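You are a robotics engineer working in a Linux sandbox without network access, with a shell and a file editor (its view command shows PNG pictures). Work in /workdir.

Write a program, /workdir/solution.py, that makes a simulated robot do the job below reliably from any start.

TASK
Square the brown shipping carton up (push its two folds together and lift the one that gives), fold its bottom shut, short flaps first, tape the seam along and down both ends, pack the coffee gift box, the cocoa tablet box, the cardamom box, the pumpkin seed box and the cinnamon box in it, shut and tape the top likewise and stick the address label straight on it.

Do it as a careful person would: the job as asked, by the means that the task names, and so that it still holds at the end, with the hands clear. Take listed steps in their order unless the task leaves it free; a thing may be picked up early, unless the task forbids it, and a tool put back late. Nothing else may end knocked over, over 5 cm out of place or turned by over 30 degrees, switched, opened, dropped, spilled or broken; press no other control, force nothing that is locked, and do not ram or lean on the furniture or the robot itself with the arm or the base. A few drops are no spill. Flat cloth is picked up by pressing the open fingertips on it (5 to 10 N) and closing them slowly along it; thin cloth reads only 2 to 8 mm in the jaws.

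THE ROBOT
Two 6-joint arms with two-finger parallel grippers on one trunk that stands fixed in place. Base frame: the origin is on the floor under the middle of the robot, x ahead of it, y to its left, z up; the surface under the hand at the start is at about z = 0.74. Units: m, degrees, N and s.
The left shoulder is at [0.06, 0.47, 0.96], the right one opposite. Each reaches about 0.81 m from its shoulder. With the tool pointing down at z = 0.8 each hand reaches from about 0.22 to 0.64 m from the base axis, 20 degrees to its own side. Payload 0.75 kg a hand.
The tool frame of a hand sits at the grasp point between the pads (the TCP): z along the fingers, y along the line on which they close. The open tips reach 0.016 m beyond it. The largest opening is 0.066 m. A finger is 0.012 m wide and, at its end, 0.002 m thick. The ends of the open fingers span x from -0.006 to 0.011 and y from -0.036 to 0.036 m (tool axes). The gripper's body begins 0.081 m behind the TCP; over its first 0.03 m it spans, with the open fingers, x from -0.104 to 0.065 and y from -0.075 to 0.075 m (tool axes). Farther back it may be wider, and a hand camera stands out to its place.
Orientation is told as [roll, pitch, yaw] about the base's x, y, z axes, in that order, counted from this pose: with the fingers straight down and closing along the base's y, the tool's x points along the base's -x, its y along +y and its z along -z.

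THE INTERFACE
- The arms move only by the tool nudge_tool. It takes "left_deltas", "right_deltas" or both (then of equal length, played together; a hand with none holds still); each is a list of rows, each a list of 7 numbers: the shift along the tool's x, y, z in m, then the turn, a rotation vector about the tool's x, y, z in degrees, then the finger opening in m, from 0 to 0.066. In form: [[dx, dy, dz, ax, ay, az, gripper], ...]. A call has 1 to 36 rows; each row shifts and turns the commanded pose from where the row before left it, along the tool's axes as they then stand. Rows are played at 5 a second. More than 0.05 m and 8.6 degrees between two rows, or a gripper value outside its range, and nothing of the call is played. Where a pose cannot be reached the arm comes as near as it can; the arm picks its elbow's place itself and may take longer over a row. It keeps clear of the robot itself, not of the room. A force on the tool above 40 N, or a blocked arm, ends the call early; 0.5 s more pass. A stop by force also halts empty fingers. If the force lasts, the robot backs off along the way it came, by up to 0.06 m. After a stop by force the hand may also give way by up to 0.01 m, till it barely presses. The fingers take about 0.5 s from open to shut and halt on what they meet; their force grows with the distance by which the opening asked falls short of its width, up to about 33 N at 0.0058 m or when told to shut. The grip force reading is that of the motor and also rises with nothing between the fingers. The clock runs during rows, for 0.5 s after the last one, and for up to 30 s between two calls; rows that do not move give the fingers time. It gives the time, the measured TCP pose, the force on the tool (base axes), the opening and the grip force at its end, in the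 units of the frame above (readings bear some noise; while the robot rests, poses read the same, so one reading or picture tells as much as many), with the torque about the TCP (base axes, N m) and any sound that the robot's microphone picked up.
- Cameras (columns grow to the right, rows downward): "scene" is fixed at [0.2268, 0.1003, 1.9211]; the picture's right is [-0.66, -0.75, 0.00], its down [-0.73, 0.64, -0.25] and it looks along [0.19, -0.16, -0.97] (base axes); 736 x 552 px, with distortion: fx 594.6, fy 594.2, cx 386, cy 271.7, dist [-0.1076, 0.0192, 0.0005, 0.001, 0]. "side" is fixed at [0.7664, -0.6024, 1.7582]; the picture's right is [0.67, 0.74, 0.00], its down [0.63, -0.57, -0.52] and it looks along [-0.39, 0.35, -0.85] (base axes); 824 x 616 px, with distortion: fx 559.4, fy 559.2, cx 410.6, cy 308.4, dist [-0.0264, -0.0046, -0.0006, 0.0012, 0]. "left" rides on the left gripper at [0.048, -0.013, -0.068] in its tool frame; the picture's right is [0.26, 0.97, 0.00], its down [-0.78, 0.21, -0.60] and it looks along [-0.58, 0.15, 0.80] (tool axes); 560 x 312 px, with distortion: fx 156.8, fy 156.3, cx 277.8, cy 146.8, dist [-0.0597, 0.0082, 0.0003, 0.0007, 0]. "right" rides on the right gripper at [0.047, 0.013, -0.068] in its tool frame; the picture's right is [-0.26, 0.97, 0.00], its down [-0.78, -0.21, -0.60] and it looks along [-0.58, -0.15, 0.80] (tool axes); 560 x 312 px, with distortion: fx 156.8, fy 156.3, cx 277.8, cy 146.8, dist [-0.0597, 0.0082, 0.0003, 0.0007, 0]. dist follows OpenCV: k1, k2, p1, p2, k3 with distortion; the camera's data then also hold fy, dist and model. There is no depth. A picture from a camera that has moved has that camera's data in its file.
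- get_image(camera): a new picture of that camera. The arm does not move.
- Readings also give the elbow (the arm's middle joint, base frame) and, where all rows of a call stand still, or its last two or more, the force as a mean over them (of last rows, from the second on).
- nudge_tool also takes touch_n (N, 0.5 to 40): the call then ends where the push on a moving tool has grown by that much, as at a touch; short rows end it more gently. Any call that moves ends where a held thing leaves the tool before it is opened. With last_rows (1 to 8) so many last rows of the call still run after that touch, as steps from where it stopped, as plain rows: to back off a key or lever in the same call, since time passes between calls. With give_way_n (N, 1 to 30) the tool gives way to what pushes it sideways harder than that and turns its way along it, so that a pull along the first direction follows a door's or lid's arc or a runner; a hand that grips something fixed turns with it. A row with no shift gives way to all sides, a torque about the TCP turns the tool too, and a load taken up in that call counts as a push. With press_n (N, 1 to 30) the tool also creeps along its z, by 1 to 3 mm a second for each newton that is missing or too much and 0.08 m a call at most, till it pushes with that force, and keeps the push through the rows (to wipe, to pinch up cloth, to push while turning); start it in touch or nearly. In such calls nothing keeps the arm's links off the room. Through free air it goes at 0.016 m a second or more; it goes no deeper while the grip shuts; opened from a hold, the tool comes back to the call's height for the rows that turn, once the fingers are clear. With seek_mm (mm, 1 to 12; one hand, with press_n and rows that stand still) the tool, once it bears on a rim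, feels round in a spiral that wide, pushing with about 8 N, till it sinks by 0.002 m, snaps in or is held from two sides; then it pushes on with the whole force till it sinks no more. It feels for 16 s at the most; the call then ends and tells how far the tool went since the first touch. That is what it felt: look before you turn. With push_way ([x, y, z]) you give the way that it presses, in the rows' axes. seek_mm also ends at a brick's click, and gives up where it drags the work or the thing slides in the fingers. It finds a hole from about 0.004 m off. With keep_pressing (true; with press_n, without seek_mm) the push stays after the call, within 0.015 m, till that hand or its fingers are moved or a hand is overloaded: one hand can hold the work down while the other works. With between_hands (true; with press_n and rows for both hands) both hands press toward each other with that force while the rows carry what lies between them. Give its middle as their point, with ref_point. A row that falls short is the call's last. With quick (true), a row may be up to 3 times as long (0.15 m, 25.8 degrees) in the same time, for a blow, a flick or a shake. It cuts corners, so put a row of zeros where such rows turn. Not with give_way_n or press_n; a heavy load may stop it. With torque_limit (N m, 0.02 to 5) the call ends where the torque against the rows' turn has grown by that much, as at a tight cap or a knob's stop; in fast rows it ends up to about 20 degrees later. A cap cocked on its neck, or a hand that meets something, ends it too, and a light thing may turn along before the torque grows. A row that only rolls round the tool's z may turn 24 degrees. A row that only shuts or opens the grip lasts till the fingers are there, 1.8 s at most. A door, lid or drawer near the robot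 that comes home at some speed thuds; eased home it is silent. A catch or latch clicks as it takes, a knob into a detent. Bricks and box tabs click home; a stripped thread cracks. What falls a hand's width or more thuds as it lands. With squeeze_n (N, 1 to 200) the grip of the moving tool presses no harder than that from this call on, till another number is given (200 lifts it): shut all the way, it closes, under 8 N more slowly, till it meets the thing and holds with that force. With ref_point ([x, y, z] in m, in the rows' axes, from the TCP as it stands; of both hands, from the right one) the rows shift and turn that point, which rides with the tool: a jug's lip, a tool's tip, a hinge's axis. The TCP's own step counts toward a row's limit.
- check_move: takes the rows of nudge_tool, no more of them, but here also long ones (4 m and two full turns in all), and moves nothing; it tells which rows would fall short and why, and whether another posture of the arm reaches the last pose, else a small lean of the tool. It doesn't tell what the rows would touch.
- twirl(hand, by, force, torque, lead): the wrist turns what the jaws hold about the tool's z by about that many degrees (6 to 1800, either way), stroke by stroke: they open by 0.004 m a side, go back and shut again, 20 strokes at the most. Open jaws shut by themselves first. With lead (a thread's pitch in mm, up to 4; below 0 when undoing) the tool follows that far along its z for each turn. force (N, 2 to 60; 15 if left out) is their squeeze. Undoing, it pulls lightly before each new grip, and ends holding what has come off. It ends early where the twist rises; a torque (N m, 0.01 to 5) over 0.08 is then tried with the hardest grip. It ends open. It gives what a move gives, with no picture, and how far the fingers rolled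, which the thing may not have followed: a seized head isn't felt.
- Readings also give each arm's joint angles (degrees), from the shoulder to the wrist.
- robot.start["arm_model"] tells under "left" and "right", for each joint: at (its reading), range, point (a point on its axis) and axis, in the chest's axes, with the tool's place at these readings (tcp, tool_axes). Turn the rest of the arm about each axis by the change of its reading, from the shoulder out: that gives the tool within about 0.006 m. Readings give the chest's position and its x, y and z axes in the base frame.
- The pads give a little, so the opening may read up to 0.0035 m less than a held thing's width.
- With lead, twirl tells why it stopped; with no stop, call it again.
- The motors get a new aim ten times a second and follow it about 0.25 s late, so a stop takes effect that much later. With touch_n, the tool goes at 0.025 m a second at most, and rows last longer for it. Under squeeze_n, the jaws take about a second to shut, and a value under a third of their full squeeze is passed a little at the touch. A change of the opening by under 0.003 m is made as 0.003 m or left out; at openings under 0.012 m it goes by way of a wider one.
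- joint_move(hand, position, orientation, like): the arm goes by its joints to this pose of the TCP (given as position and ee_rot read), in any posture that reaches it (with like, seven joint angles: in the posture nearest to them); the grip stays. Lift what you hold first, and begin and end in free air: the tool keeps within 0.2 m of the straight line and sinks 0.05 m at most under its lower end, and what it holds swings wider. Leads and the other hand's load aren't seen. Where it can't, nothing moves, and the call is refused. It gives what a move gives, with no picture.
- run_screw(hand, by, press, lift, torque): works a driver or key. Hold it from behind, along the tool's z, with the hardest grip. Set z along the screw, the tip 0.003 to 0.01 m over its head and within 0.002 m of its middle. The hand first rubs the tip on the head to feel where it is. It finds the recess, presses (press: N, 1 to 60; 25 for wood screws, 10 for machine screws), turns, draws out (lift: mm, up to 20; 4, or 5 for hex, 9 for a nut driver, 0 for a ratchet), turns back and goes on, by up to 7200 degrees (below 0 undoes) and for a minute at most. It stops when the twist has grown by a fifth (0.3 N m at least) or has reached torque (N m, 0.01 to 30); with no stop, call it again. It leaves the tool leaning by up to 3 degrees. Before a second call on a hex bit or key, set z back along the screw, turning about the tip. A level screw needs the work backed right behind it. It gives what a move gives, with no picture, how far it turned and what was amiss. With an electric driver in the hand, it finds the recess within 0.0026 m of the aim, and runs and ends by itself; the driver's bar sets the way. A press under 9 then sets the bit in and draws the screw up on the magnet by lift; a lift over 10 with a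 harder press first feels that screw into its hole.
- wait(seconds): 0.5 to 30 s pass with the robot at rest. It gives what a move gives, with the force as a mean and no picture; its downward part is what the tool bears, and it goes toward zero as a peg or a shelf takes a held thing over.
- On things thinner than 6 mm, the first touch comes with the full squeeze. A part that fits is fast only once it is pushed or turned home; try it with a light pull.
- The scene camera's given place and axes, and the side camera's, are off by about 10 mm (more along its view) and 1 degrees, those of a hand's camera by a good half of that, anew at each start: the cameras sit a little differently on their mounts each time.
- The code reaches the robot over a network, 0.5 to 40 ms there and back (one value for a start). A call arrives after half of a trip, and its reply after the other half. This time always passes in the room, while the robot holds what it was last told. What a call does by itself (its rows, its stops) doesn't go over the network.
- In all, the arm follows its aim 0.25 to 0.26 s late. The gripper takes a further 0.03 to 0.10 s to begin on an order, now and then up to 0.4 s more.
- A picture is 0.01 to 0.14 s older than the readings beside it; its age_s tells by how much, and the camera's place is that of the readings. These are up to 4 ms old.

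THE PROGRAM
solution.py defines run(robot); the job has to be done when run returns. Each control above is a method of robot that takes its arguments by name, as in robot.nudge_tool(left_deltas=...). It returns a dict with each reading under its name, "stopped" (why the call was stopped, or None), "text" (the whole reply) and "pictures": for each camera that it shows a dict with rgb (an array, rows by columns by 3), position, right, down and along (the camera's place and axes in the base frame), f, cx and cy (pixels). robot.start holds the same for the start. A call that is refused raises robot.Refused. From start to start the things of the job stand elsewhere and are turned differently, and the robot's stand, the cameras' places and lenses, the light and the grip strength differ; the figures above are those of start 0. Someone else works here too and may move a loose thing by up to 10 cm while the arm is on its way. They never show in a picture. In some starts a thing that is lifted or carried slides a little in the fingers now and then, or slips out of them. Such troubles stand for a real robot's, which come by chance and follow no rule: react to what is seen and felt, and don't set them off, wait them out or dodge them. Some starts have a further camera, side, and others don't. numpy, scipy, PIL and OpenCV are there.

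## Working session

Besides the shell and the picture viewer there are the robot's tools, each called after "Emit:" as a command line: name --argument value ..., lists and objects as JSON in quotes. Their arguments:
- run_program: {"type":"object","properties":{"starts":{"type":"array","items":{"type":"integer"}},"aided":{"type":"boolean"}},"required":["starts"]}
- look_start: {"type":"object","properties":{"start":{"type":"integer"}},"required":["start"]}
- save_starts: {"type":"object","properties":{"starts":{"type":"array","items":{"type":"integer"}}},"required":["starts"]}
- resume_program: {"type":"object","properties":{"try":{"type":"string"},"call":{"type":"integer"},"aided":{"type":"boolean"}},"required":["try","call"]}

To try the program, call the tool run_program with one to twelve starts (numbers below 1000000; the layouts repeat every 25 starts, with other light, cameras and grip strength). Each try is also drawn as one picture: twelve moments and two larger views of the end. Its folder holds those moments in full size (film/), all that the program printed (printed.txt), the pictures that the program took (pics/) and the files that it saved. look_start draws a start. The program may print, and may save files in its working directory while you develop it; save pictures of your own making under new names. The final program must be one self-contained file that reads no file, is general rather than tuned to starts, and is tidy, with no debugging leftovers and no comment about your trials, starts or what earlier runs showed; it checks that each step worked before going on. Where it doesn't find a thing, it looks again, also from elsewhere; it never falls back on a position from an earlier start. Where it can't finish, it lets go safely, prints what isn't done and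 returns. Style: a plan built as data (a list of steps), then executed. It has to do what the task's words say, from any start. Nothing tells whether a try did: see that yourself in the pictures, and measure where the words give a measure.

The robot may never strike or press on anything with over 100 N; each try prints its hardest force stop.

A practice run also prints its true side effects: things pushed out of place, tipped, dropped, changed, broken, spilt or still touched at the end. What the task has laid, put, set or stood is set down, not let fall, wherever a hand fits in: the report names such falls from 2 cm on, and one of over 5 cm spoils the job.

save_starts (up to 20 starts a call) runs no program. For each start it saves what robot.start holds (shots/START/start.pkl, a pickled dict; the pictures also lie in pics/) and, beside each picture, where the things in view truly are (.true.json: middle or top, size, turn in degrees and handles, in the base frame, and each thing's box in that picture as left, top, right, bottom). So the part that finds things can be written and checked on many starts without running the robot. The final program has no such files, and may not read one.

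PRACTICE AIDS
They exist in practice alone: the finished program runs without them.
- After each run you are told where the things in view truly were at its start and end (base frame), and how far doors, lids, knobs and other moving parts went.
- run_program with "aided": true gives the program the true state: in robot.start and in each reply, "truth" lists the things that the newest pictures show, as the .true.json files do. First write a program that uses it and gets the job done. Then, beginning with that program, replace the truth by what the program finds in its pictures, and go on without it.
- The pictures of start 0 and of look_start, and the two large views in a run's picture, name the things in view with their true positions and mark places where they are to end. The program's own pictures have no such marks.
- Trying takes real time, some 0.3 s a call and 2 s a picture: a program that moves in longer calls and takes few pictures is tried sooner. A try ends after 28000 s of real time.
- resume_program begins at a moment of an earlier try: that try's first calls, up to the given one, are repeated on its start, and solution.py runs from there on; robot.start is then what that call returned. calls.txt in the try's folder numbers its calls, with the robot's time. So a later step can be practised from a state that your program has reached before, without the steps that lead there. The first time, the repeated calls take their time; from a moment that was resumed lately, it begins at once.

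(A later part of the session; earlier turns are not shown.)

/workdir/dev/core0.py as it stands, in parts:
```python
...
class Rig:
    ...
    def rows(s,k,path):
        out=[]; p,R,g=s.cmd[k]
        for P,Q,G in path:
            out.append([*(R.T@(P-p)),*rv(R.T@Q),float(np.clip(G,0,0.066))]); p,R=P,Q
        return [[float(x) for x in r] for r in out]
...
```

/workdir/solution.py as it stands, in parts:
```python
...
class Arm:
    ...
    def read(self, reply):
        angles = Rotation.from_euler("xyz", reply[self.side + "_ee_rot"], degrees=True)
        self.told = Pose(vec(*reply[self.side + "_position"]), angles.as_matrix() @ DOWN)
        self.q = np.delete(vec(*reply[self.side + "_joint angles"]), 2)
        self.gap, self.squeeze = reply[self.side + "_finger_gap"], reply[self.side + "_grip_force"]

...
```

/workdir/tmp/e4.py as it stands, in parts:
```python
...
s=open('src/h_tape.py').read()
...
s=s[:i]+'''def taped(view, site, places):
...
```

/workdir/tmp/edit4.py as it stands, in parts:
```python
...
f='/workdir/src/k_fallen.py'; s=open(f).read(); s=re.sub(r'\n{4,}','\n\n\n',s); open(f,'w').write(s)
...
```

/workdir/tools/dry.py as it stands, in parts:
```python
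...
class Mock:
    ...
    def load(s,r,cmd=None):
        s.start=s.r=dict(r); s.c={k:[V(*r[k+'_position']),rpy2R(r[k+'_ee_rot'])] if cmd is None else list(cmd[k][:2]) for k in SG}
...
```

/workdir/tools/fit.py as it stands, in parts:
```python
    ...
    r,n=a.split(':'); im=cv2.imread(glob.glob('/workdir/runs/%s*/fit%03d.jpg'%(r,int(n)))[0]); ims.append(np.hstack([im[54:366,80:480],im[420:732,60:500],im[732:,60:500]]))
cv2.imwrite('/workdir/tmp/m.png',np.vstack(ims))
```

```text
truly, at the end (base frame, m): brown shipping carton middle [0.395, -0.137, 0.792], turned 161.0 degrees; coffee gift box middle [0.464, -0.124, 0.767], turned 76.0 degrees; cocoa tablet box middle [0.356, -0.084, 0.765], turned -111.0 degrees; cardamom box middle [0.394, -0.006, 0.762], turned 72.0 degrees; pumpkin seed box middle [0.493, -0.034, 0.763], turned 72.0 degrees; cinnamon box middle [0.485, -0.047, 0.793], turned -106.0 degrees; address label middle [0.44, -0.018, 0.845], turned -109.0 degrees
truly, parts that move: brown shipping carton back bottom flap turns from 90 (shut) to 0 (open) degrees: 0 at the start, -4.1 to 90.4 on the way, 90 at the end; brown shipping carton back wall turns from 90 (shut) to 0 (open) degrees: 178 at the start, 45 to 178 on the way, 88.1 at the end; brown shipping carton front bottom flap turns from 90 (shut) to 0 (open) degrees: 0 at the start, -1.5 to 90.3 on the way, 90 at the end; brown shipping carton left bottom flap turns from 90 (shut) to 0 (open) degrees: 0 at the start, -0.4 to 172 on the way, 89.8 at the end; brown shipping carton back top flap turns from 90 (shut) to 0 (open) degrees: 0 at the start, -0.7 to 90.3 on the way, 90.3 at the end; brown shipping carton left wall turns from 90 (shut) to 0 (open) degrees: 2 at the start,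 2 to 135 on the way, 91.9 at the end; brown shipping carton front top flap turns from 90 (shut) to 0 (open) degrees: 0 at the start, -6.4 to 90.3 on the way, 90.1 at the end; brown shipping carton left top flap turns from 90 (shut) to 0 (open) degrees: 0 at the start, -1.3 to 108.1 on the way, 90 at the end
The carton is packed, taped and labelled.

start 5014: the program ran to its end; ended at 1122 s after 487 calls; force stops 0; side effects: none; picture: runs/135_start5014/film.png
truly, at the start (base frame, m): brown shipping carton middle [0.47, 0.065, 0.742], turned -90.0 degrees; coffee gift box middle [0.348, 0.309, 0.76], turned -66.0 degrees; brown shipping carton inside top [0.425, 0.065, 0.828], turned -90.0 degrees; cocoa tablet box middle [0.344, 0.411, 0.758], turned 107.0 degrees; cardamom box middle [0.481, 0.485, 0.755], turned -56.0 degrees; pumpkin seed box middle [0.365, -0.539, 0.756], turned 101.0 degrees; cinnamon box middle [0.563, -0.525, 0.754], turned -74.0 degrees; address label middle [0.58, 0.31, 0.815], turned -90.0 degrees; brown shipping carton back bottom flap middle [0.376, -0.105, 0.752], turned to 0.0 degrees (shut 90.0, open 0.0); brown shipping carton back wall middle [0.47, -0.105, 0.752], turned to 178.0 degrees (shut 90.0, open 0.0); brown shipping carton front bottom flap middle [0.376, 0.065, 0.742], turned to 0.0 degrees (shut 90.0, open 0.0); brown shipping carton left bottom flap middle [0.38, 0.1, 0.749], turned to 0.0 degrees (shut 90.0, open 0.0); brown shipping carton back top flap middle [0.564, -0.105, 0.752], turned to 0.0 degrees (shut 90.0, open 0.0); red tape gun middle [0.479, -0.328, 0.769], turned 5.0 degrees; brown shipping carton left wall middle [0.47, 0.1, 0.749], turned to 2.0 degrees (shut 90.0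, open 0.0); brown shipping carton front top flap middle [0.564, 0.065, 0.742], turned to 0.0 degrees (shut 90.0, open 0.0)
truly, at the end (base frame, m): brown shipping carton middle [0.387, -0.137, 0.792], turned 160.0 degrees; coffee gift box middle [0.46, -0.123, 0.767], turned 71.0 degrees; brown shipping carton inside top [0.417, -0.056, 0.748], turned 160.0 degrees; cocoa tablet box middle [0.348, -0.083, 0.765], turned 71.0 degrees; cardamom box middle [0.387, -0.003, 0.762], turned -110.0 degrees; pumpkin seed box middle [0.483, -0.035, 0.763], turned -112.0 degrees; cinnamon box middle [0.485, -0.047, 0.793], turned -106.0 degrees; address label middle [0.435, -0.02, 0.845], turned -110.0 degrees
truly, parts that move: brown shipping carton back bottom flap turns from 90 (shut) to 0 (open) degrees: 0 at the start, -6.4 to 90.3 on the way, 90 at the end; brown shipping carton back wall turns from 90 (shut) to 0 (open) degrees: 178 at the start, 45 to 178 on the way, 88 at the end; brown shipping carton front bottom flap turns from 90 (shut) to 0 (open) degrees: 0 at the start, -1.4 to 90.3 on the way, 90 at the end; brown shipping carton left bottom flap turns from 90 (shut) to 0 (open) degrees: 0 at the start, -0.4 to 172 on the way, 89.7 at the end; brown shipping carton back top flap turns from 90 (shut) to 0 (open) degrees: 0 at the start, -2.1 to 90.3 on the way, 90.3 at the end; brown shipping carton left wall turns from 90 (shut) to 0 (open) degrees: 2 at the start, 2 to 135 on the way, 92 at the end; brown shipping carton front top flap turns from 90 (shut) to 0 (open) degrees: 0 at the start, -6.9 to 90.3 on the way, 90.1 at the end; brown shipping carton left top flap turns from 90 (shut) to 0 (open) degrees: 0 at the start, -1.3 to 104.9 on the way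, 90 at the end
Trouble: the coffee gift box is not between the fingers
The carton is packed, taped and labelled.

start 5015: the program ran to its end; ended at 1161 s after 487 calls; force stops 0; side effects: none; picture: runs/135_start5015/film.png
truly, at the start (base frame, m): brown shipping carton middle [0.47, 0.115, 0.742], turned -90.0 degrees; coffee gift box middle [0.365, 0.305, 0.76], turned -90.0 degrees; brown shipping carton inside top [0.425, 0.115, 0.828], turned -90.0 degrees; cocoa tablet box middle [0.421, 0.382, 0.758], turned 91.0 degrees; cardamom box middle [0.312, 0.538, 0.755], turned 78.0 degrees; pumpkin seed box middle [0.354, -0.439, 0.756], turned -13.0 degrees; cinnamon box middle [0.477, -0.503, 0.754], turned 84.0 degrees; address label middle [0.58, 0.36, 0.815], turned -90.0 degrees; brown shipping carton back bottom flap middle [0.376, -0.055, 0.752], turned to 0.0 degrees (shut 90.0, open 0.0); brown shipping carton right bottom flap middle [0.38, -0.09, 0.745], turned to -0.0 degrees (shut 90.0, open 0.0); brown shipping carton back wall middle [0.47, -0.055, 0.752], turned to 178.0 degrees (shut 90.0, open 0.0); brown shipping carton right wall middle [0.47, -0.09, 0.745], turned to 2.0 degrees (shut 90.0, open 0.0); label feeder middle [0.606, 0.36, 0.777], turned -90.0 degrees; brown shipping carton front bottom flap middle [0.376, 0.115, 0.742], turned to 0.0 degrees (shut 90.0, open 0.0); brown shipping carton back top flap middle [0.564, -0.055, 0.752], turned to 0.0 degrees (shut 90.0, open 0.0); brown shipping carton right top flap middle [0.56, -0.09, 0.745], turned to -0.0 degrees (shut 90.0, open 0.0)
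truly, at the end (base frame, m): brown shipping carton middle [0.4, -0.133, 0.792], turned 161.0 degrees; coffee gift box middle [0.474, -0.122, 0.767], turned 78.0 degrees; cocoa tablet box middle [0.362, -0.081, 0.765], turned 71.0 degrees; cardamom box middle [0.405, -0.005, 0.762], turned 72.0 degrees; pumpkin seed box middle [0.496, -0.033, 0.763], turned 73.0 degrees; cinnamon box middle [0.498, -0.039, 0.793], turned -107.0 degrees; address label middle [0.442, -0.019, 0.845], turned -108.0 degrees
truly, parts that move: brown shipping carton back bottom flap turns from 90 (shut) to 0 (open) degrees: 0 at the start, -4.4 to 90.3 on the way, 90 at the end; brown shipping carton right bottom flap turns from 90 (shut) to 0 (open) degrees: -0 at the start, -0.7 to 172 on the way, 89.8 at the end; brown shipping carton back wall turns from 90 (shut) to 0 (open) degrees: 178 at the start, 45 to 178 on the way, 88 at the end; brown shipping carton right wall turns from 90 (shut) to 0 (open) degrees: 2 at the start, 2 to 135 on the way, 92 at the end; brown shipping carton front bottom flap turns from 90 (shut) to 0 (open) degrees: 0 at the start, -1 to 90.3 on the way, 90 at the end; brown shipping carton back top flap turns from 90 (shut) to 0 (open) degrees: 0 at the start, -1.5 to 90.3 on the way, 90.3 at the end; brown shipping carton right top flap turns from 90 (shut) to 0 (open) degrees: -0 at the start, -0 to 108.5 on the way, 90 at the end; brown shipping carton left top flap turns from 90 (shut) to 0 (open) degrees: 0 at the start, -1.3 to 107.2 on the way, 90 at the end
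The carton is packed, taped and labelled.

start 5016: the program ran to its end; ended at 1273 s after 539 calls; force stops 3, the hardest at 46 N; side effects: none; picture: runs/135_start5016/film.png
truly, at the start (base frame, m): brown shipping carton middle [0.374, 0.001, 0.742], turned -74.0 degrees; coffee gift box middle [0.381, 0.206, 0.76], turned -5.0 degrees; brown shipping carton inside top [0.331, -0.012, 0.828], turned -74.0 degrees; cocoa tablet box middle [0.325, 0.39, 0.758], turned -107.0 degrees; cardamom box middle [0.499, 0.313, 0.755], turned -7.0 degrees; pumpkin seed box middle [0.536, -0.598, 0.756], turned -63.0 degrees; cinnamon box middle [0.38, -0.523, 0.754], turned -90.0 degrees; address label middle [0.625, 0.279, 0.815], turned -125.0 degrees; brown shipping carton left top flap middle [0.45, 0.059, 0.749], turned to 0.0 degrees (shut 90.0, open 0.0); brown shipping carton left wall middle [0.364, 0.034, 0.749], turned to 2.0 degrees (shut 90.0, open 0.0); brown shipping carton back bottom flap middle [0.331, -0.189, 0.752], turned to 0.0 degrees (shut 90.0, open 0.0); brown shipping carton front top flap middle [0.464, 0.027, 0.742], turned to 0.0 degrees (shut 90.0, open 0.0); brown shipping carton left bottom flap middle [0.277, 0.009, 0.749], turned to 0.0 degrees (shut 90.0, open 0.0); brown shipping carton front bottom flap middle [0.283, -0.025, 0.742], turned to 0.0 degrees (shut 90.0, open 0.0); brown shipping carton right bottom flap middle [0.344, -0.221, 0.745], turned to -0.0 degrees (shut 90.0, open 0.0); brown shipping carton back wall middle [0.421, -0.163, 0.752], turned to 178.0 degrees (shut 90.0, open 0.0)
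truly, at the end (base frame, m): brown shipping carton middle [0.39, -0.132, 0.792], turned 156.0 degrees; coffee gift box middle [0.464, -0.124, 0.767], turned 71.0 degrees; brown shipping carton inside top [0.426, -0.054, 0.748], turned 156.0 degrees; cocoa tablet box middle [0.355, -0.076, 0.765], turned -114.0 degrees; cardamom box middle [0.403, 0.004, 0.762], turned 66.0 degrees; pumpkin seed box middle [0.497, -0.039, 0.763], turned -113.0 degrees; cinnamon box middle [0.488, -0.05, 0.793], turned 67.0 degrees; address label middle [0.446, -0.019, 0.845], turned -114.0 degrees; red tape gun middle [0.46, -0.409, 0.769], turned -1.0 degrees
truly, parts that move: brown shipping carton left top flap turns from 90 (shut) to 0 (open) degrees: 0 at the start, -1.4 to 105.6 on the way, 90 at the end; brown shipping carton left wall turns from 90 (shut) to 0 (open) degrees: 2 at the start, 2 to 135 on the way, 91.9 at the end; brown shipping carton back bottom flap turns from 90 (shut) to 0 (open) degrees: 0 at the start, -4.8 to 90.4 on the way, 90 at the end; brown shipping carton front top flap turns from 90 (shut) to 0 (open) degrees: 0 at the start, -6.2 to 90.3 on the way, 90 at the end; brown shipping carton left bottom flap turns from 90 (shut) to 0 (open) degrees: 0 at the start, -1.5 to 170.8 on the way, 89.7 at the end; brown shipping carton front bottom flap turns from 90 (shut) to 0 (open) degrees: 0 at the start, -1.2 to 90.3 on the way, 90 at the end; brown shipping carton right bottom flap turns from 90 (shut) to 0 (open) degrees: -0 at the start, -0.7 to 170.8 on the way, 89.7 at the end; brown shipping carton back wall turns from 90 (shut) to 0 (open) degrees: 178 at the start, 45 to 178 on the way, 88.1 at the end
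Trouble: the pumpkin seed box is not between the fingers
Trouble: the tape gun has slipped from the fingers
The carton is packed, taped and labelled.

start 5017: the program ran to its end; ended at 1072 s after 450 calls; force stops 0; side effects: none; picture: runs/135_start5017/film.png
truly, at the start (base frame, m): coffee gift box middle [0.452, 0.223, 0.76], turned 104.0 degrees; brown shipping carton inside top [0.446, 0.045, 0.828], turned -94.0 degrees; cocoa tablet box middle [0.379, 0.37, 0.758], turned 171.0 degrees; cardamom box middle [0.468, 0.445, 0.755], turned 178.0 degrees; pumpkin seed box middle [0.331, -0.456, 0.756], turned 93.0 degrees; cinnamon box middle [0.453, -0.439, 0.754], turned -101.0 degrees; address label middle [0.627, 0.302, 0.815], turned -119.0 degrees; brown shipping carton back bottom flap middle [0.386, -0.121, 0.752], turned to 0.0 degrees (shut 90.0, open 0.0); brown shipping carton right bottom flap middle [0.387, -0.156, 0.745], turned to -0.0 degrees (shut 90.0, open 0.0); brown shipping carton back wall middle [0.479, -0.127, 0.752], turned to 178.0 degrees (shut 90.0, open 0.0); brown shipping carton front bottom flap middle [0.397, 0.049, 0.742], turned to 0.0 degrees (shut 90.0, open 0.0); brown shipping carton left bottom flap middle [0.403, 0.083, 0.749], turned to 0.0 degrees (shut 90.0, open 0.0); brown shipping carton right wall middle [0.477, -0.162, 0.745], turned to 2.0 degrees (shut 90.0, open 0.0); brown shipping carton left wall middle [0.493, 0.077, 0.749], turned to 2.0 degrees (shut 90.0, open 0.0); brown shipping carton back top flap middle [0.573, -0.133, 0.752], turned to 0.0 degrees (shut 90.0, open 0.0); brown shipping carton right top flap middle [0.567, -0.168, 0.745], turned to -0.0 degrees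 (shut 90.0, open 0.0)
truly, at the end (base frame, m): brown shipping carton middle [0.388, -0.124, 0.792], turned 159.0 degrees; coffee gift box middle [0.458, -0.108, 0.767], turned -112.0 degrees; brown shipping carton inside top [0.42, -0.044, 0.748], turned 159.0 degrees; pumpkin seed box middle [0.49, -0.018, 0.763], turned -113.0 degrees; cinnamon box middle [0.483, -0.029, 0.793], turned 68.0 degrees; address label middle [0.435, -0.006, 0.845], turned -112.0 degrees
truly, parts that move: brown shipping carton back bottom flap turns from 90 (shut) to 0 (open) degrees: 0 at the start, -4.3 to 90.3 on the way, 90 at the end; brown shipping carton right bottom flap turns from 90 (shut) to 0 (open) degrees: -0 at the start, -0 to 172 on the way, 89.7 at the end; brown shipping carton back wall turns from 90 (shut) to 0 (open) degrees: 178 at the start, 45 to 178 on the way, 88 at the end; brown shipping carton front bottom flap turns from 90 (shut) to 0 (open) degrees: 0 at the start, -1.4 to 90.3 on the way, 90 at the end; brown shipping carton left bottom flap turns from 90 (shut) to 0 (open) degrees: 0 at the start, -0.1 to 171.9 on the way, 89.7 at the end; brown shipping carton right wall turns from 90 (shut) to 0 (open) degrees: 2 at the start, 2 to 135 on the way, 92 at the end; brown shipping carton left wall turns from 90 (shut) to 0 (open) degrees: 2 at the start, 2 to 135 on the way, 92 at the end; brown shipping carton back top flap turns from 90 (shut) to 0 (open) degrees: 0 at the start, -1.3 to 90.3 on the way, 90.3 at the end
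The carton is packed, taped and labelled.

start 5018: the program ran to its end; ended at 1091 s after 474 calls; force stops 0; side effects: none; picture: runs/135_start5018/film.png
truly, at the start (base frame, m): coffee gift box middle [0.374, 0.431, 0.76], turned 115.0 degrees; brown shipping carton inside top [0.425, 0.065, 0.828], turned -90.0 degrees; cocoa tablet box middle [0.344, 0.289, 0.758], turned 29.0 degrees; cardamom box middle [0.499, 0.476, 0.755], turned -13.0 degrees; pumpkin seed box middle [0.341, -0.486, 0.756], turned -132.0 degrees; cinnamon box middle [0.518, -0.547, 0.754], turned -114.0 degrees; address label middle [0.58, 0.31, 0.815], turned -90.0 degrees; brown shipping carton left bottom flap middle [0.38, 0.1, 0.749], turned to 0.0 degrees (shut 90.0, open 0.0); brown shipping carton left wall middle [0.47, 0.1, 0.749], turned to 2.0 degrees (shut 90.0, open 0.0); brown shipping carton back bottom flap middle [0.376, -0.105, 0.752], turned to 0.0 degrees (shut 90.0, open 0.0); label feeder middle [0.606, 0.31, 0.777], turned -90.0 degrees; brown shipping carton front bottom flap middle [0.376, 0.065, 0.742], turned to 0.0 degrees (shut 90.0, open 0.0); brown shipping carton right bottom flap middle [0.38, -0.14, 0.745], turned to -0.0 degrees (shut 90.0, open 0.0); brown shipping carton left top flap middle [0.56, 0.1, 0.749], turned to 0.0 degrees (shut 90.0, open 0.0); brown shipping carton back wall middle [0.47, -0.105, 0.752], turned to 178.0 degrees (shut 90.0, open 0.0); brown shipping carton right wall middle [0.47, -0.14, 0.745], turned to 2.0 degrees (shut 90.0, open 0.0)
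truly, at the end (base frame, m): brown shipping carton middle [0.389, -0.131, 0.792], turned 157.0 degrees; coffee gift box middle [0.46, -0.121, 0.767], turned -110.0 degrees; brown shipping carton inside top [0.424, -0.051, 0.748], turned 157.0 degrees; cocoa tablet box middle [0.355, -0.071, 0.765], turned 66.0 degrees; cardamom box middle [0.399, 0.005, 0.762], turned -112.0 degrees; pumpkin seed box middle [0.49, -0.032, 0.763], turned 67.0 degrees; cinnamon box middle [0.488, -0.041, 0.793], turned -107.0 degrees; address label middle [0.444, -0.016, 0.845], turned -113.0 degrees
truly, parts that move: brown shipping carton left bottom flap turns from 90 (shut) to 0 (open) degrees: 0 at the start, -1.1 to 172 on the way, 89.8 at the end; brown shipping carton left wall turns from 90 (shut) to 0 (open) degrees: 2 at the start, 2 to 135 on the way, 92 at the end; brown shipping carton back bottom flap turns from 90 (shut) to 0 (open) degrees: 0 at the start, -4.7 to 90.4 on the way, 90 at the end; brown shipping carton front bottom flap turns from 90 (shut) to 0 (open) degrees: 0 at the start, -2.1 to 90.3 on the way, 90 at the end; brown shipping carton right bottom flap turns from 90 (shut) to 0 (open) degrees: -0 at the start, -0.2 to 172 on the way, 89.8 at the end; brown shipping carton left top flap turns from 90 (shut) to 0 (open) degrees: 0 at the start, -1.3 to 107.5 on the way, 89.8 at the end; brown shipping carton back wall turns from 90 (shut) to 0 (open) degrees: 178 at the start, 45 to 178 on the way, 88 at the end; brown shipping carton right wall turns from 90 (shut) to 0 (open) degrees: 2 at the start, 2 to 135 on the way, 92 at the end
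The carton is packed, taped and labelled.

start 5019: the program ran to its end; ended at 1076 s after 454 calls; force stops 0; side effects: none; picture: runs/135_start5019/film.png
truly, at the start (base frame, m): coffee gift box middle [0.527, 0.46, 0.76], turned -98.0 degrees; brown shipping carton inside top [0.43, 0.085, 0.828], turned -85.0 degrees; cocoa tablet box middle [0.446, 0.326, 0.758], turned 78.0 degrees; cardamom box middle [0.361, 0.478, 0.755], turned -12.0 degrees; pumpkin seed box middle [0.347, -0.441, 0.756], turned -52.0 degrees; cinnamon box middle [0.464, -0.55, 0.754], turned -140.0 degrees; address label middle [0.656, 0.28, 0.815], turned -91.0 degrees; brown shipping carton back bottom flap middle [0.397, -0.089, 0.752], turned to 0.0 degrees (shut 90.0, open 0.0); brown shipping carton right bottom flap middle [0.405, -0.124, 0.745], turned to -0.0 degrees (shut 90.0, open 0.0); brown shipping carton back wall middle [0.491, -0.08, 0.752], turned to 178.0 degrees (shut 90.0, open 0.0); brown shipping carton front bottom flap middle [0.381, 0.08, 0.742], turned to 0.0 degrees (shut 90.0, open 0.0); brown shipping carton right wall middle [0.494, -0.115, 0.745], turned to 2.0 degrees (shut 90.0, open 0.0); brown shipping carton left bottom flap middle [0.382, 0.115, 0.749], turned to 0.0 degrees (shut 90.0, open 0.0); brown shipping carton left wall middle [0.471, 0.124, 0.749], turned to 2.0 degrees (shut 90.0, open 0.0); brown shipping carton back top flap middle [0.584, -0.071, 0.752], turned to 0.0 degrees (shut 90.0, open 0.0); brown shipping carton right top flap middle [0.584, -0.107, 0.745], turned to -0.0 degrees (shut 90.0, open 0.0)
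truly, at the end (base frame, m): brown shipping carton middle [0.405, -0.128, 0.792], turned 155.0 degrees; coffee gift box middle [0.48, -0.12, 0.767], turned 70.0 degrees; brown shipping carton inside top [0.441, -0.049, 0.748], turned 155.0 degrees; cocoa tablet box middle [0.376, -0.067, 0.765], turned 65.0 degrees; cardamom box middle [0.421, 0.012, 0.762], turned -114.0 degrees; pumpkin seed box middle [0.509, -0.031, 0.763], turned 64.0 degrees; cinnamon box middle [0.504, -0.044, 0.793], turned 68.0 degrees; address label middle [0.463, -0.015, 0.845], turned -116.0 degrees
truly, parts that move: brown shipping carton back bottom flap turns from 90 (shut) to 0 (open) degrees: 0 at the start, -5 to 90.4 on the way, 90 at the end; brown shipping carton right bottom flap turns from 90 (shut) to 0 (open) degrees: -0 at the start, -0 to 172 on the way, 89.8 at the end; brown shipping carton back wall turns from 90 (shut) to 0 (open) degrees: 178 at the start, 45 to 178 on the way, 88 at the end; brown shipping carton front bottom flap turns from 90 (shut) to 0 (open) degrees: 0 at the start, -1.6 to 90.3 on the way, 90 at the end; brown shipping carton right wall turns from 90 (shut) to 0 (open) degrees: 2 at the start, 2 to 135 on the way, 92 at the end; brown shipping carton left bottom flap turns from 90 (shut) to 0 (open) degrees: 0 at the start, -1.3 to 172 on the way, 89.7 at the end; brown shipping carton left wall turns from 90 (shut) to 0 (open) degrees: 2 at the start, 2 to 135 on the way, 92 at the end; brown shipping carton back top flap turns from 90 (shut) to 0 (open) degrees: 0 at the start, -1.9 to 90.3 on the way, 90.1 at the end
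The carton is packed, taped and labelled.

start 5020: the program ran to its end; ended at 1093 s after 470 calls; force stops 0; side effects: none; picture: runs/135_start5020/film.png
truly, at the start (base frame, m): coffee gift box middle [0.381, 0.304, 0.76], turned -93.0 degrees; brown shipping carton inside top [0.425, 0.115, 0.828], turned -90.0 degrees; cocoa tablet box middle [0.365, 0.39, 0.758], turned -90.0 degrees; cardamom box middle [0.564, 0.488, 0.755], turned 156.0 degrees; pumpkin seed box middle [0.386, -0.456, 0.756], turned -98.0 degrees; cinnamon box middle [0.561, -0.448, 0.754], turned 89.0 degrees; address label middle [0.58, 0.36, 0.815], turned -90.0 degrees; brown shipping carton left bottom flap middle [0.38, 0.15, 0.749], turned to 0.0 degrees (shut 90.0, open 0.0); brown shipping carton left wall middle [0.47, 0.15, 0.749], turned to 2.0 degrees (shut 90.0, open 0.0); label feeder middle [0.606, 0.36, 0.777], turned -90.0 degrees; brown shipping carton front bottom flap middle [0.376, 0.115, 0.742], turned to 0.0 degrees (shut 90.0, open 0.0); brown shipping carton left top flap middle [0.56, 0.15, 0.749], turned to 0.0 degrees (shut 90.0, open 0.0); brown shipping carton front top flap middle [0.564, 0.115, 0.742], turned to 0.0 degrees (shut 90.0, open 0.0); brown shipping carton back bottom flap middle [0.376, -0.055, 0.752], turned to 0.0 degrees (shut 90.0, open 0.0); brown shipping carton back wall middle [0.47, -0.055, 0.752], turned to 178.0 degrees (shut 90.0, open 0.0)
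truly, at the end (base frame, m): brown shipping carton middle [0.403, -0.144, 0.792], turned 161.0 degrees; coffee gift box middle [0.473, -0.133, 0.767], turned 73.0 degrees; brown shipping carton inside top [0.431, -0.062, 0.748], turned 161.0 degrees; cocoa tablet box middle [0.367, -0.091, 0.765], turned -110.0 degrees; cardamom box middle [0.412, -0.009, 0.762], turned 71.0 degrees; pumpkin seed box middle [0.503, -0.044, 0.763], turned 71.0 degrees; cinnamon box middle [0.498, -0.056, 0.793], turned 75.0 degrees; address label middle [0.447, -0.025, 0.845], turned -107.0 degrees
truly, parts that move: brown shipping carton left bottom flap turns from 90 (shut) to 0 (open) degrees: 0 at the start, -0.7 to 172 on the way, 89.7 at the end; brown shipping carton left wall turns from 90 (shut) to 0 (open) degrees: 2 at the start, 2 to 135 on the way, 92 at the end; brown shipping carton front bottom flap turns from 90 (shut) to 0 (open) degrees: 0 at the start, -1.5 to 90.3 on the way, 90 at the end; brown shipping carton left top flap turns from 90 (shut) to 0 (open) degrees: 0 at the start, -1.4 to 106.2 on the way, 90 at the end; brown shipping carton front top flap turns from 90 (shut) to 0 (open) degrees: 0 at the start, -7.3 to 90.3 on the way, 90.1 at the end; brown shipping carton back bottom flap turns from 90 (shut) to 0 (open) degrees: 0 at the start, -4.9 to 90.3 on the way, 90 at the end; brown shipping carton back wall turns from 90 (shut) to 0 (open) degrees: 178 at the start, 45 to 178 on the way, 88 at the end; brown shipping carton back top flap turns from 90 (shut) to 0 (open) degrees: 0 at the start, -1.2 to 90.3 on the way, 90.3 at the end
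The carton is packed, taped and labelled.

start 5022: the program ran to its end; ended at 1107 s after 476 calls; force stops 0; side effects: none; picture: runs/135_start5022/film.png
truly, at the start (base frame, m): coffee gift box middle [0.415, 0.305, 0.76], turned -90.0 degrees; brown shipping carton inside top [0.439, 0.142, 0.828], turned -93.0 degrees; cocoa tablet box middle [0.412, 0.396, 0.758], turned 133.0 degrees; cardamom box middle [0.419, 0.507, 0.755], turned -29.0 degrees; pumpkin seed box middle [0.523, -0.485, 0.756], turned -141.0 degrees; cinnamon box middle [0.602, -0.386, 0.754], turned -100.0 degrees; address label middle [0.568, 0.369, 0.815], turned -81.0 degrees; label feeder middle [0.594, 0.373, 0.777], turned -81.0 degrees; brown shipping carton left bottom flap middle [0.395, 0.179, 0.749], turned to 0.0 degrees (shut 90.0, open 0.0); brown shipping carton left wall middle [0.485, 0.175, 0.749], turned to 2.0 degrees (shut 90.0, open 0.0); brown shipping carton front bottom flap middle [0.39, 0.145, 0.742], turned to 0.0 degrees (shut 90.0, open 0.0); brown shipping carton left top flap middle [0.575, 0.171, 0.749], turned to 0.0 degrees (shut 90.0, open 0.0); brown shipping carton front top flap middle [0.577, 0.136, 0.742], turned to 0.0 degrees (shut 90.0, open 0.0)
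truly, at the end (base frame, m): brown shipping carton middle [0.399, -0.148, 0.792], turned 159.0 degrees; coffee gift box middle [0.471, -0.134, 0.767], turned 75.0 degrees; brown shipping carton inside top [0.431, -0.067, 0.748], turned 159.0 degrees; cocoa tablet box middle [0.366, -0.088, 0.765], turned 70.0 degrees; cardamom box middle [0.404, -0.012, 0.762], turned -112.0 degrees; pumpkin seed box middle [0.5, -0.046, 0.763], turned -112.0 degrees; cinnamon box middle [0.495, -0.057, 0.793], turned -108.0 degrees; address label middle [0.453, -0.029, 0.845], turned -111.0 degrees
truly, parts that move: brown shipping carton left bottom flap turns from 90 (shut) to 0 (open) degrees: 0 at the start, -1.5 to 172 on the way, 89.8 at the end; brown shipping carton left wall turns from 90 (shut) to 0 (open) degrees: 2 at the start, 2 to 135 on the way, 92 at the end; brown shipping carton front bottom flap turns from 90 (shut) to 0 (open) degrees: 0 at the start, -1.5 to 90.3 on the way, 90 at the end; brown shipping carton left top flap turns from 90 (shut) to 0 (open) degrees: 0 at the start, -1.4 to 105.5 on the way, 89.8 at the end; brown shipping carton front top flap turns from 90 (shut) to 0 (open) degrees: 0 at the start, -6.8 to 90.3 on the way, 90.1 at the end; brown shipping carton back top flap turns from 90 (shut) to 0 (open) degrees: 0 at the start, -1.5 to 90.3 on the way, 90.1 at the end; brown shipping carton back wall turns from 90 (shut) to 0 (open) degrees: 178 at the start, 45 to 178 on the way, 88 at the end; brown shipping carton back bottom flap turns from 90 (shut) to 0 (open) degrees: 0 at the start, -6.2 to 90.4 on the way, 90 at the end
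The carton is packed, taped and labelled.
```

```bash
cd /workdir && cp solution.py tmp/solution_134.py && cat > tools/ends.py <<'EOF'
"""ends.py RUN first last: per try, the tape's tails (bottom near/far, top near/far), the packed carton and the last scene picture"""
import sys,glob,os,re,json,cv2,numpy as np
runs=[r for k in sys.argv[1].split(',') for r in sorted(glob.glob('/workdir/runs/%s_start*'%k))][int(sys.argv[2]):int(sys.argv[3])]
only=len(sys.argv)>4; rows=[]; S=130
for r in runs:
    P={(int(f.split('_')[0]),f.split('_')[1][:-4]) for f in os.listdir(r+'/pics') if f.endswith('.png')}
    im=lambda n,c:cv2.imread('%s/pics/%03d_%s.png'%(r,n,c))
    checks=[n for n,c in sorted(P) if c=='left' and (n+1,'right') in P and (n-1,'scene') not in P and any((n-k,'scene') in P for k in (2,3,4)) and n>100]
    def crop(n,c): return cv2.resize(im(n,c)[115:255,160:340] if c=='left' else im(n,c)[115:255,210:390],(160,S))
    def top(n,half=0.17):
        j=json.load(open('%s/pics/%03d_scene.json'%(r,n))); x=im(n,'scene'); d=np.array([.42,-.03,.82])-j['position']; z=d@j['along']
        u,v=j['cx']+j['f']*(d@j['right'])/z,j['cy']+j['f']*(d@j['down'])/z; k=j['f']*half/z; h=S/2
        return cv2.warpAffine(x,np.array([[h/k,0,h-u*h/k],[0,h/k,h-v*h/k]]),(S,S),flags=cv2.INTER_CUBIC)
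    scenes=sorted(n for n,c in P if c=='scene'); pre=[n for n in scenes if checks and n<checks[-1]]
    lone=[n for n,c in sorted(P) if c=='right' and (n-1,'left') not in P and checks and n<checks[-1]]
    three=[n for n in pre if (n+1,'left') in P and (n+2,'right') in P]
    packed=[n for n in three if n>max(m for m in lone if m<three[-1])][0] if three else scenes[-1]
    if only: row=cv2.resize(im(packed+2,'right')[0:312,120:440],(200,195))
    else:
        row=[crop(n+k,c) for n in ([checks[0],checks[-1]] if checks else []) for k,c in ((0,'left'),(1,'right'))]
        row=np.hstack(row+[np.zeros((S,160,3),np.uint8)]*(4-len(row))+[top(packed),top(scenes[-1])])
    if only: S=200; row=top(packed,0.15)
    cv2.putText(row,r[-4:]+('' if only else ' '+str(checks)),(4,14),0,.45,(255,255,255),2); rows.append(row)
if only: rows+=[0*rows[0]]*(-len(rows)%6); rows=[np.hstack(rows[i:i+6]) for i in range(0,len(rows),6)]
cv2.imwrite('/workdir/tmp/m.png',np.vstack(rows))
EOF
python tools/ends.py 135 0 12 && cp tmp/m.png tmp/m1.png && python tools/ends.py 134,135 0 24 p && cp tmp/m.png tmp/m2.png
```

```text
(no output)
```

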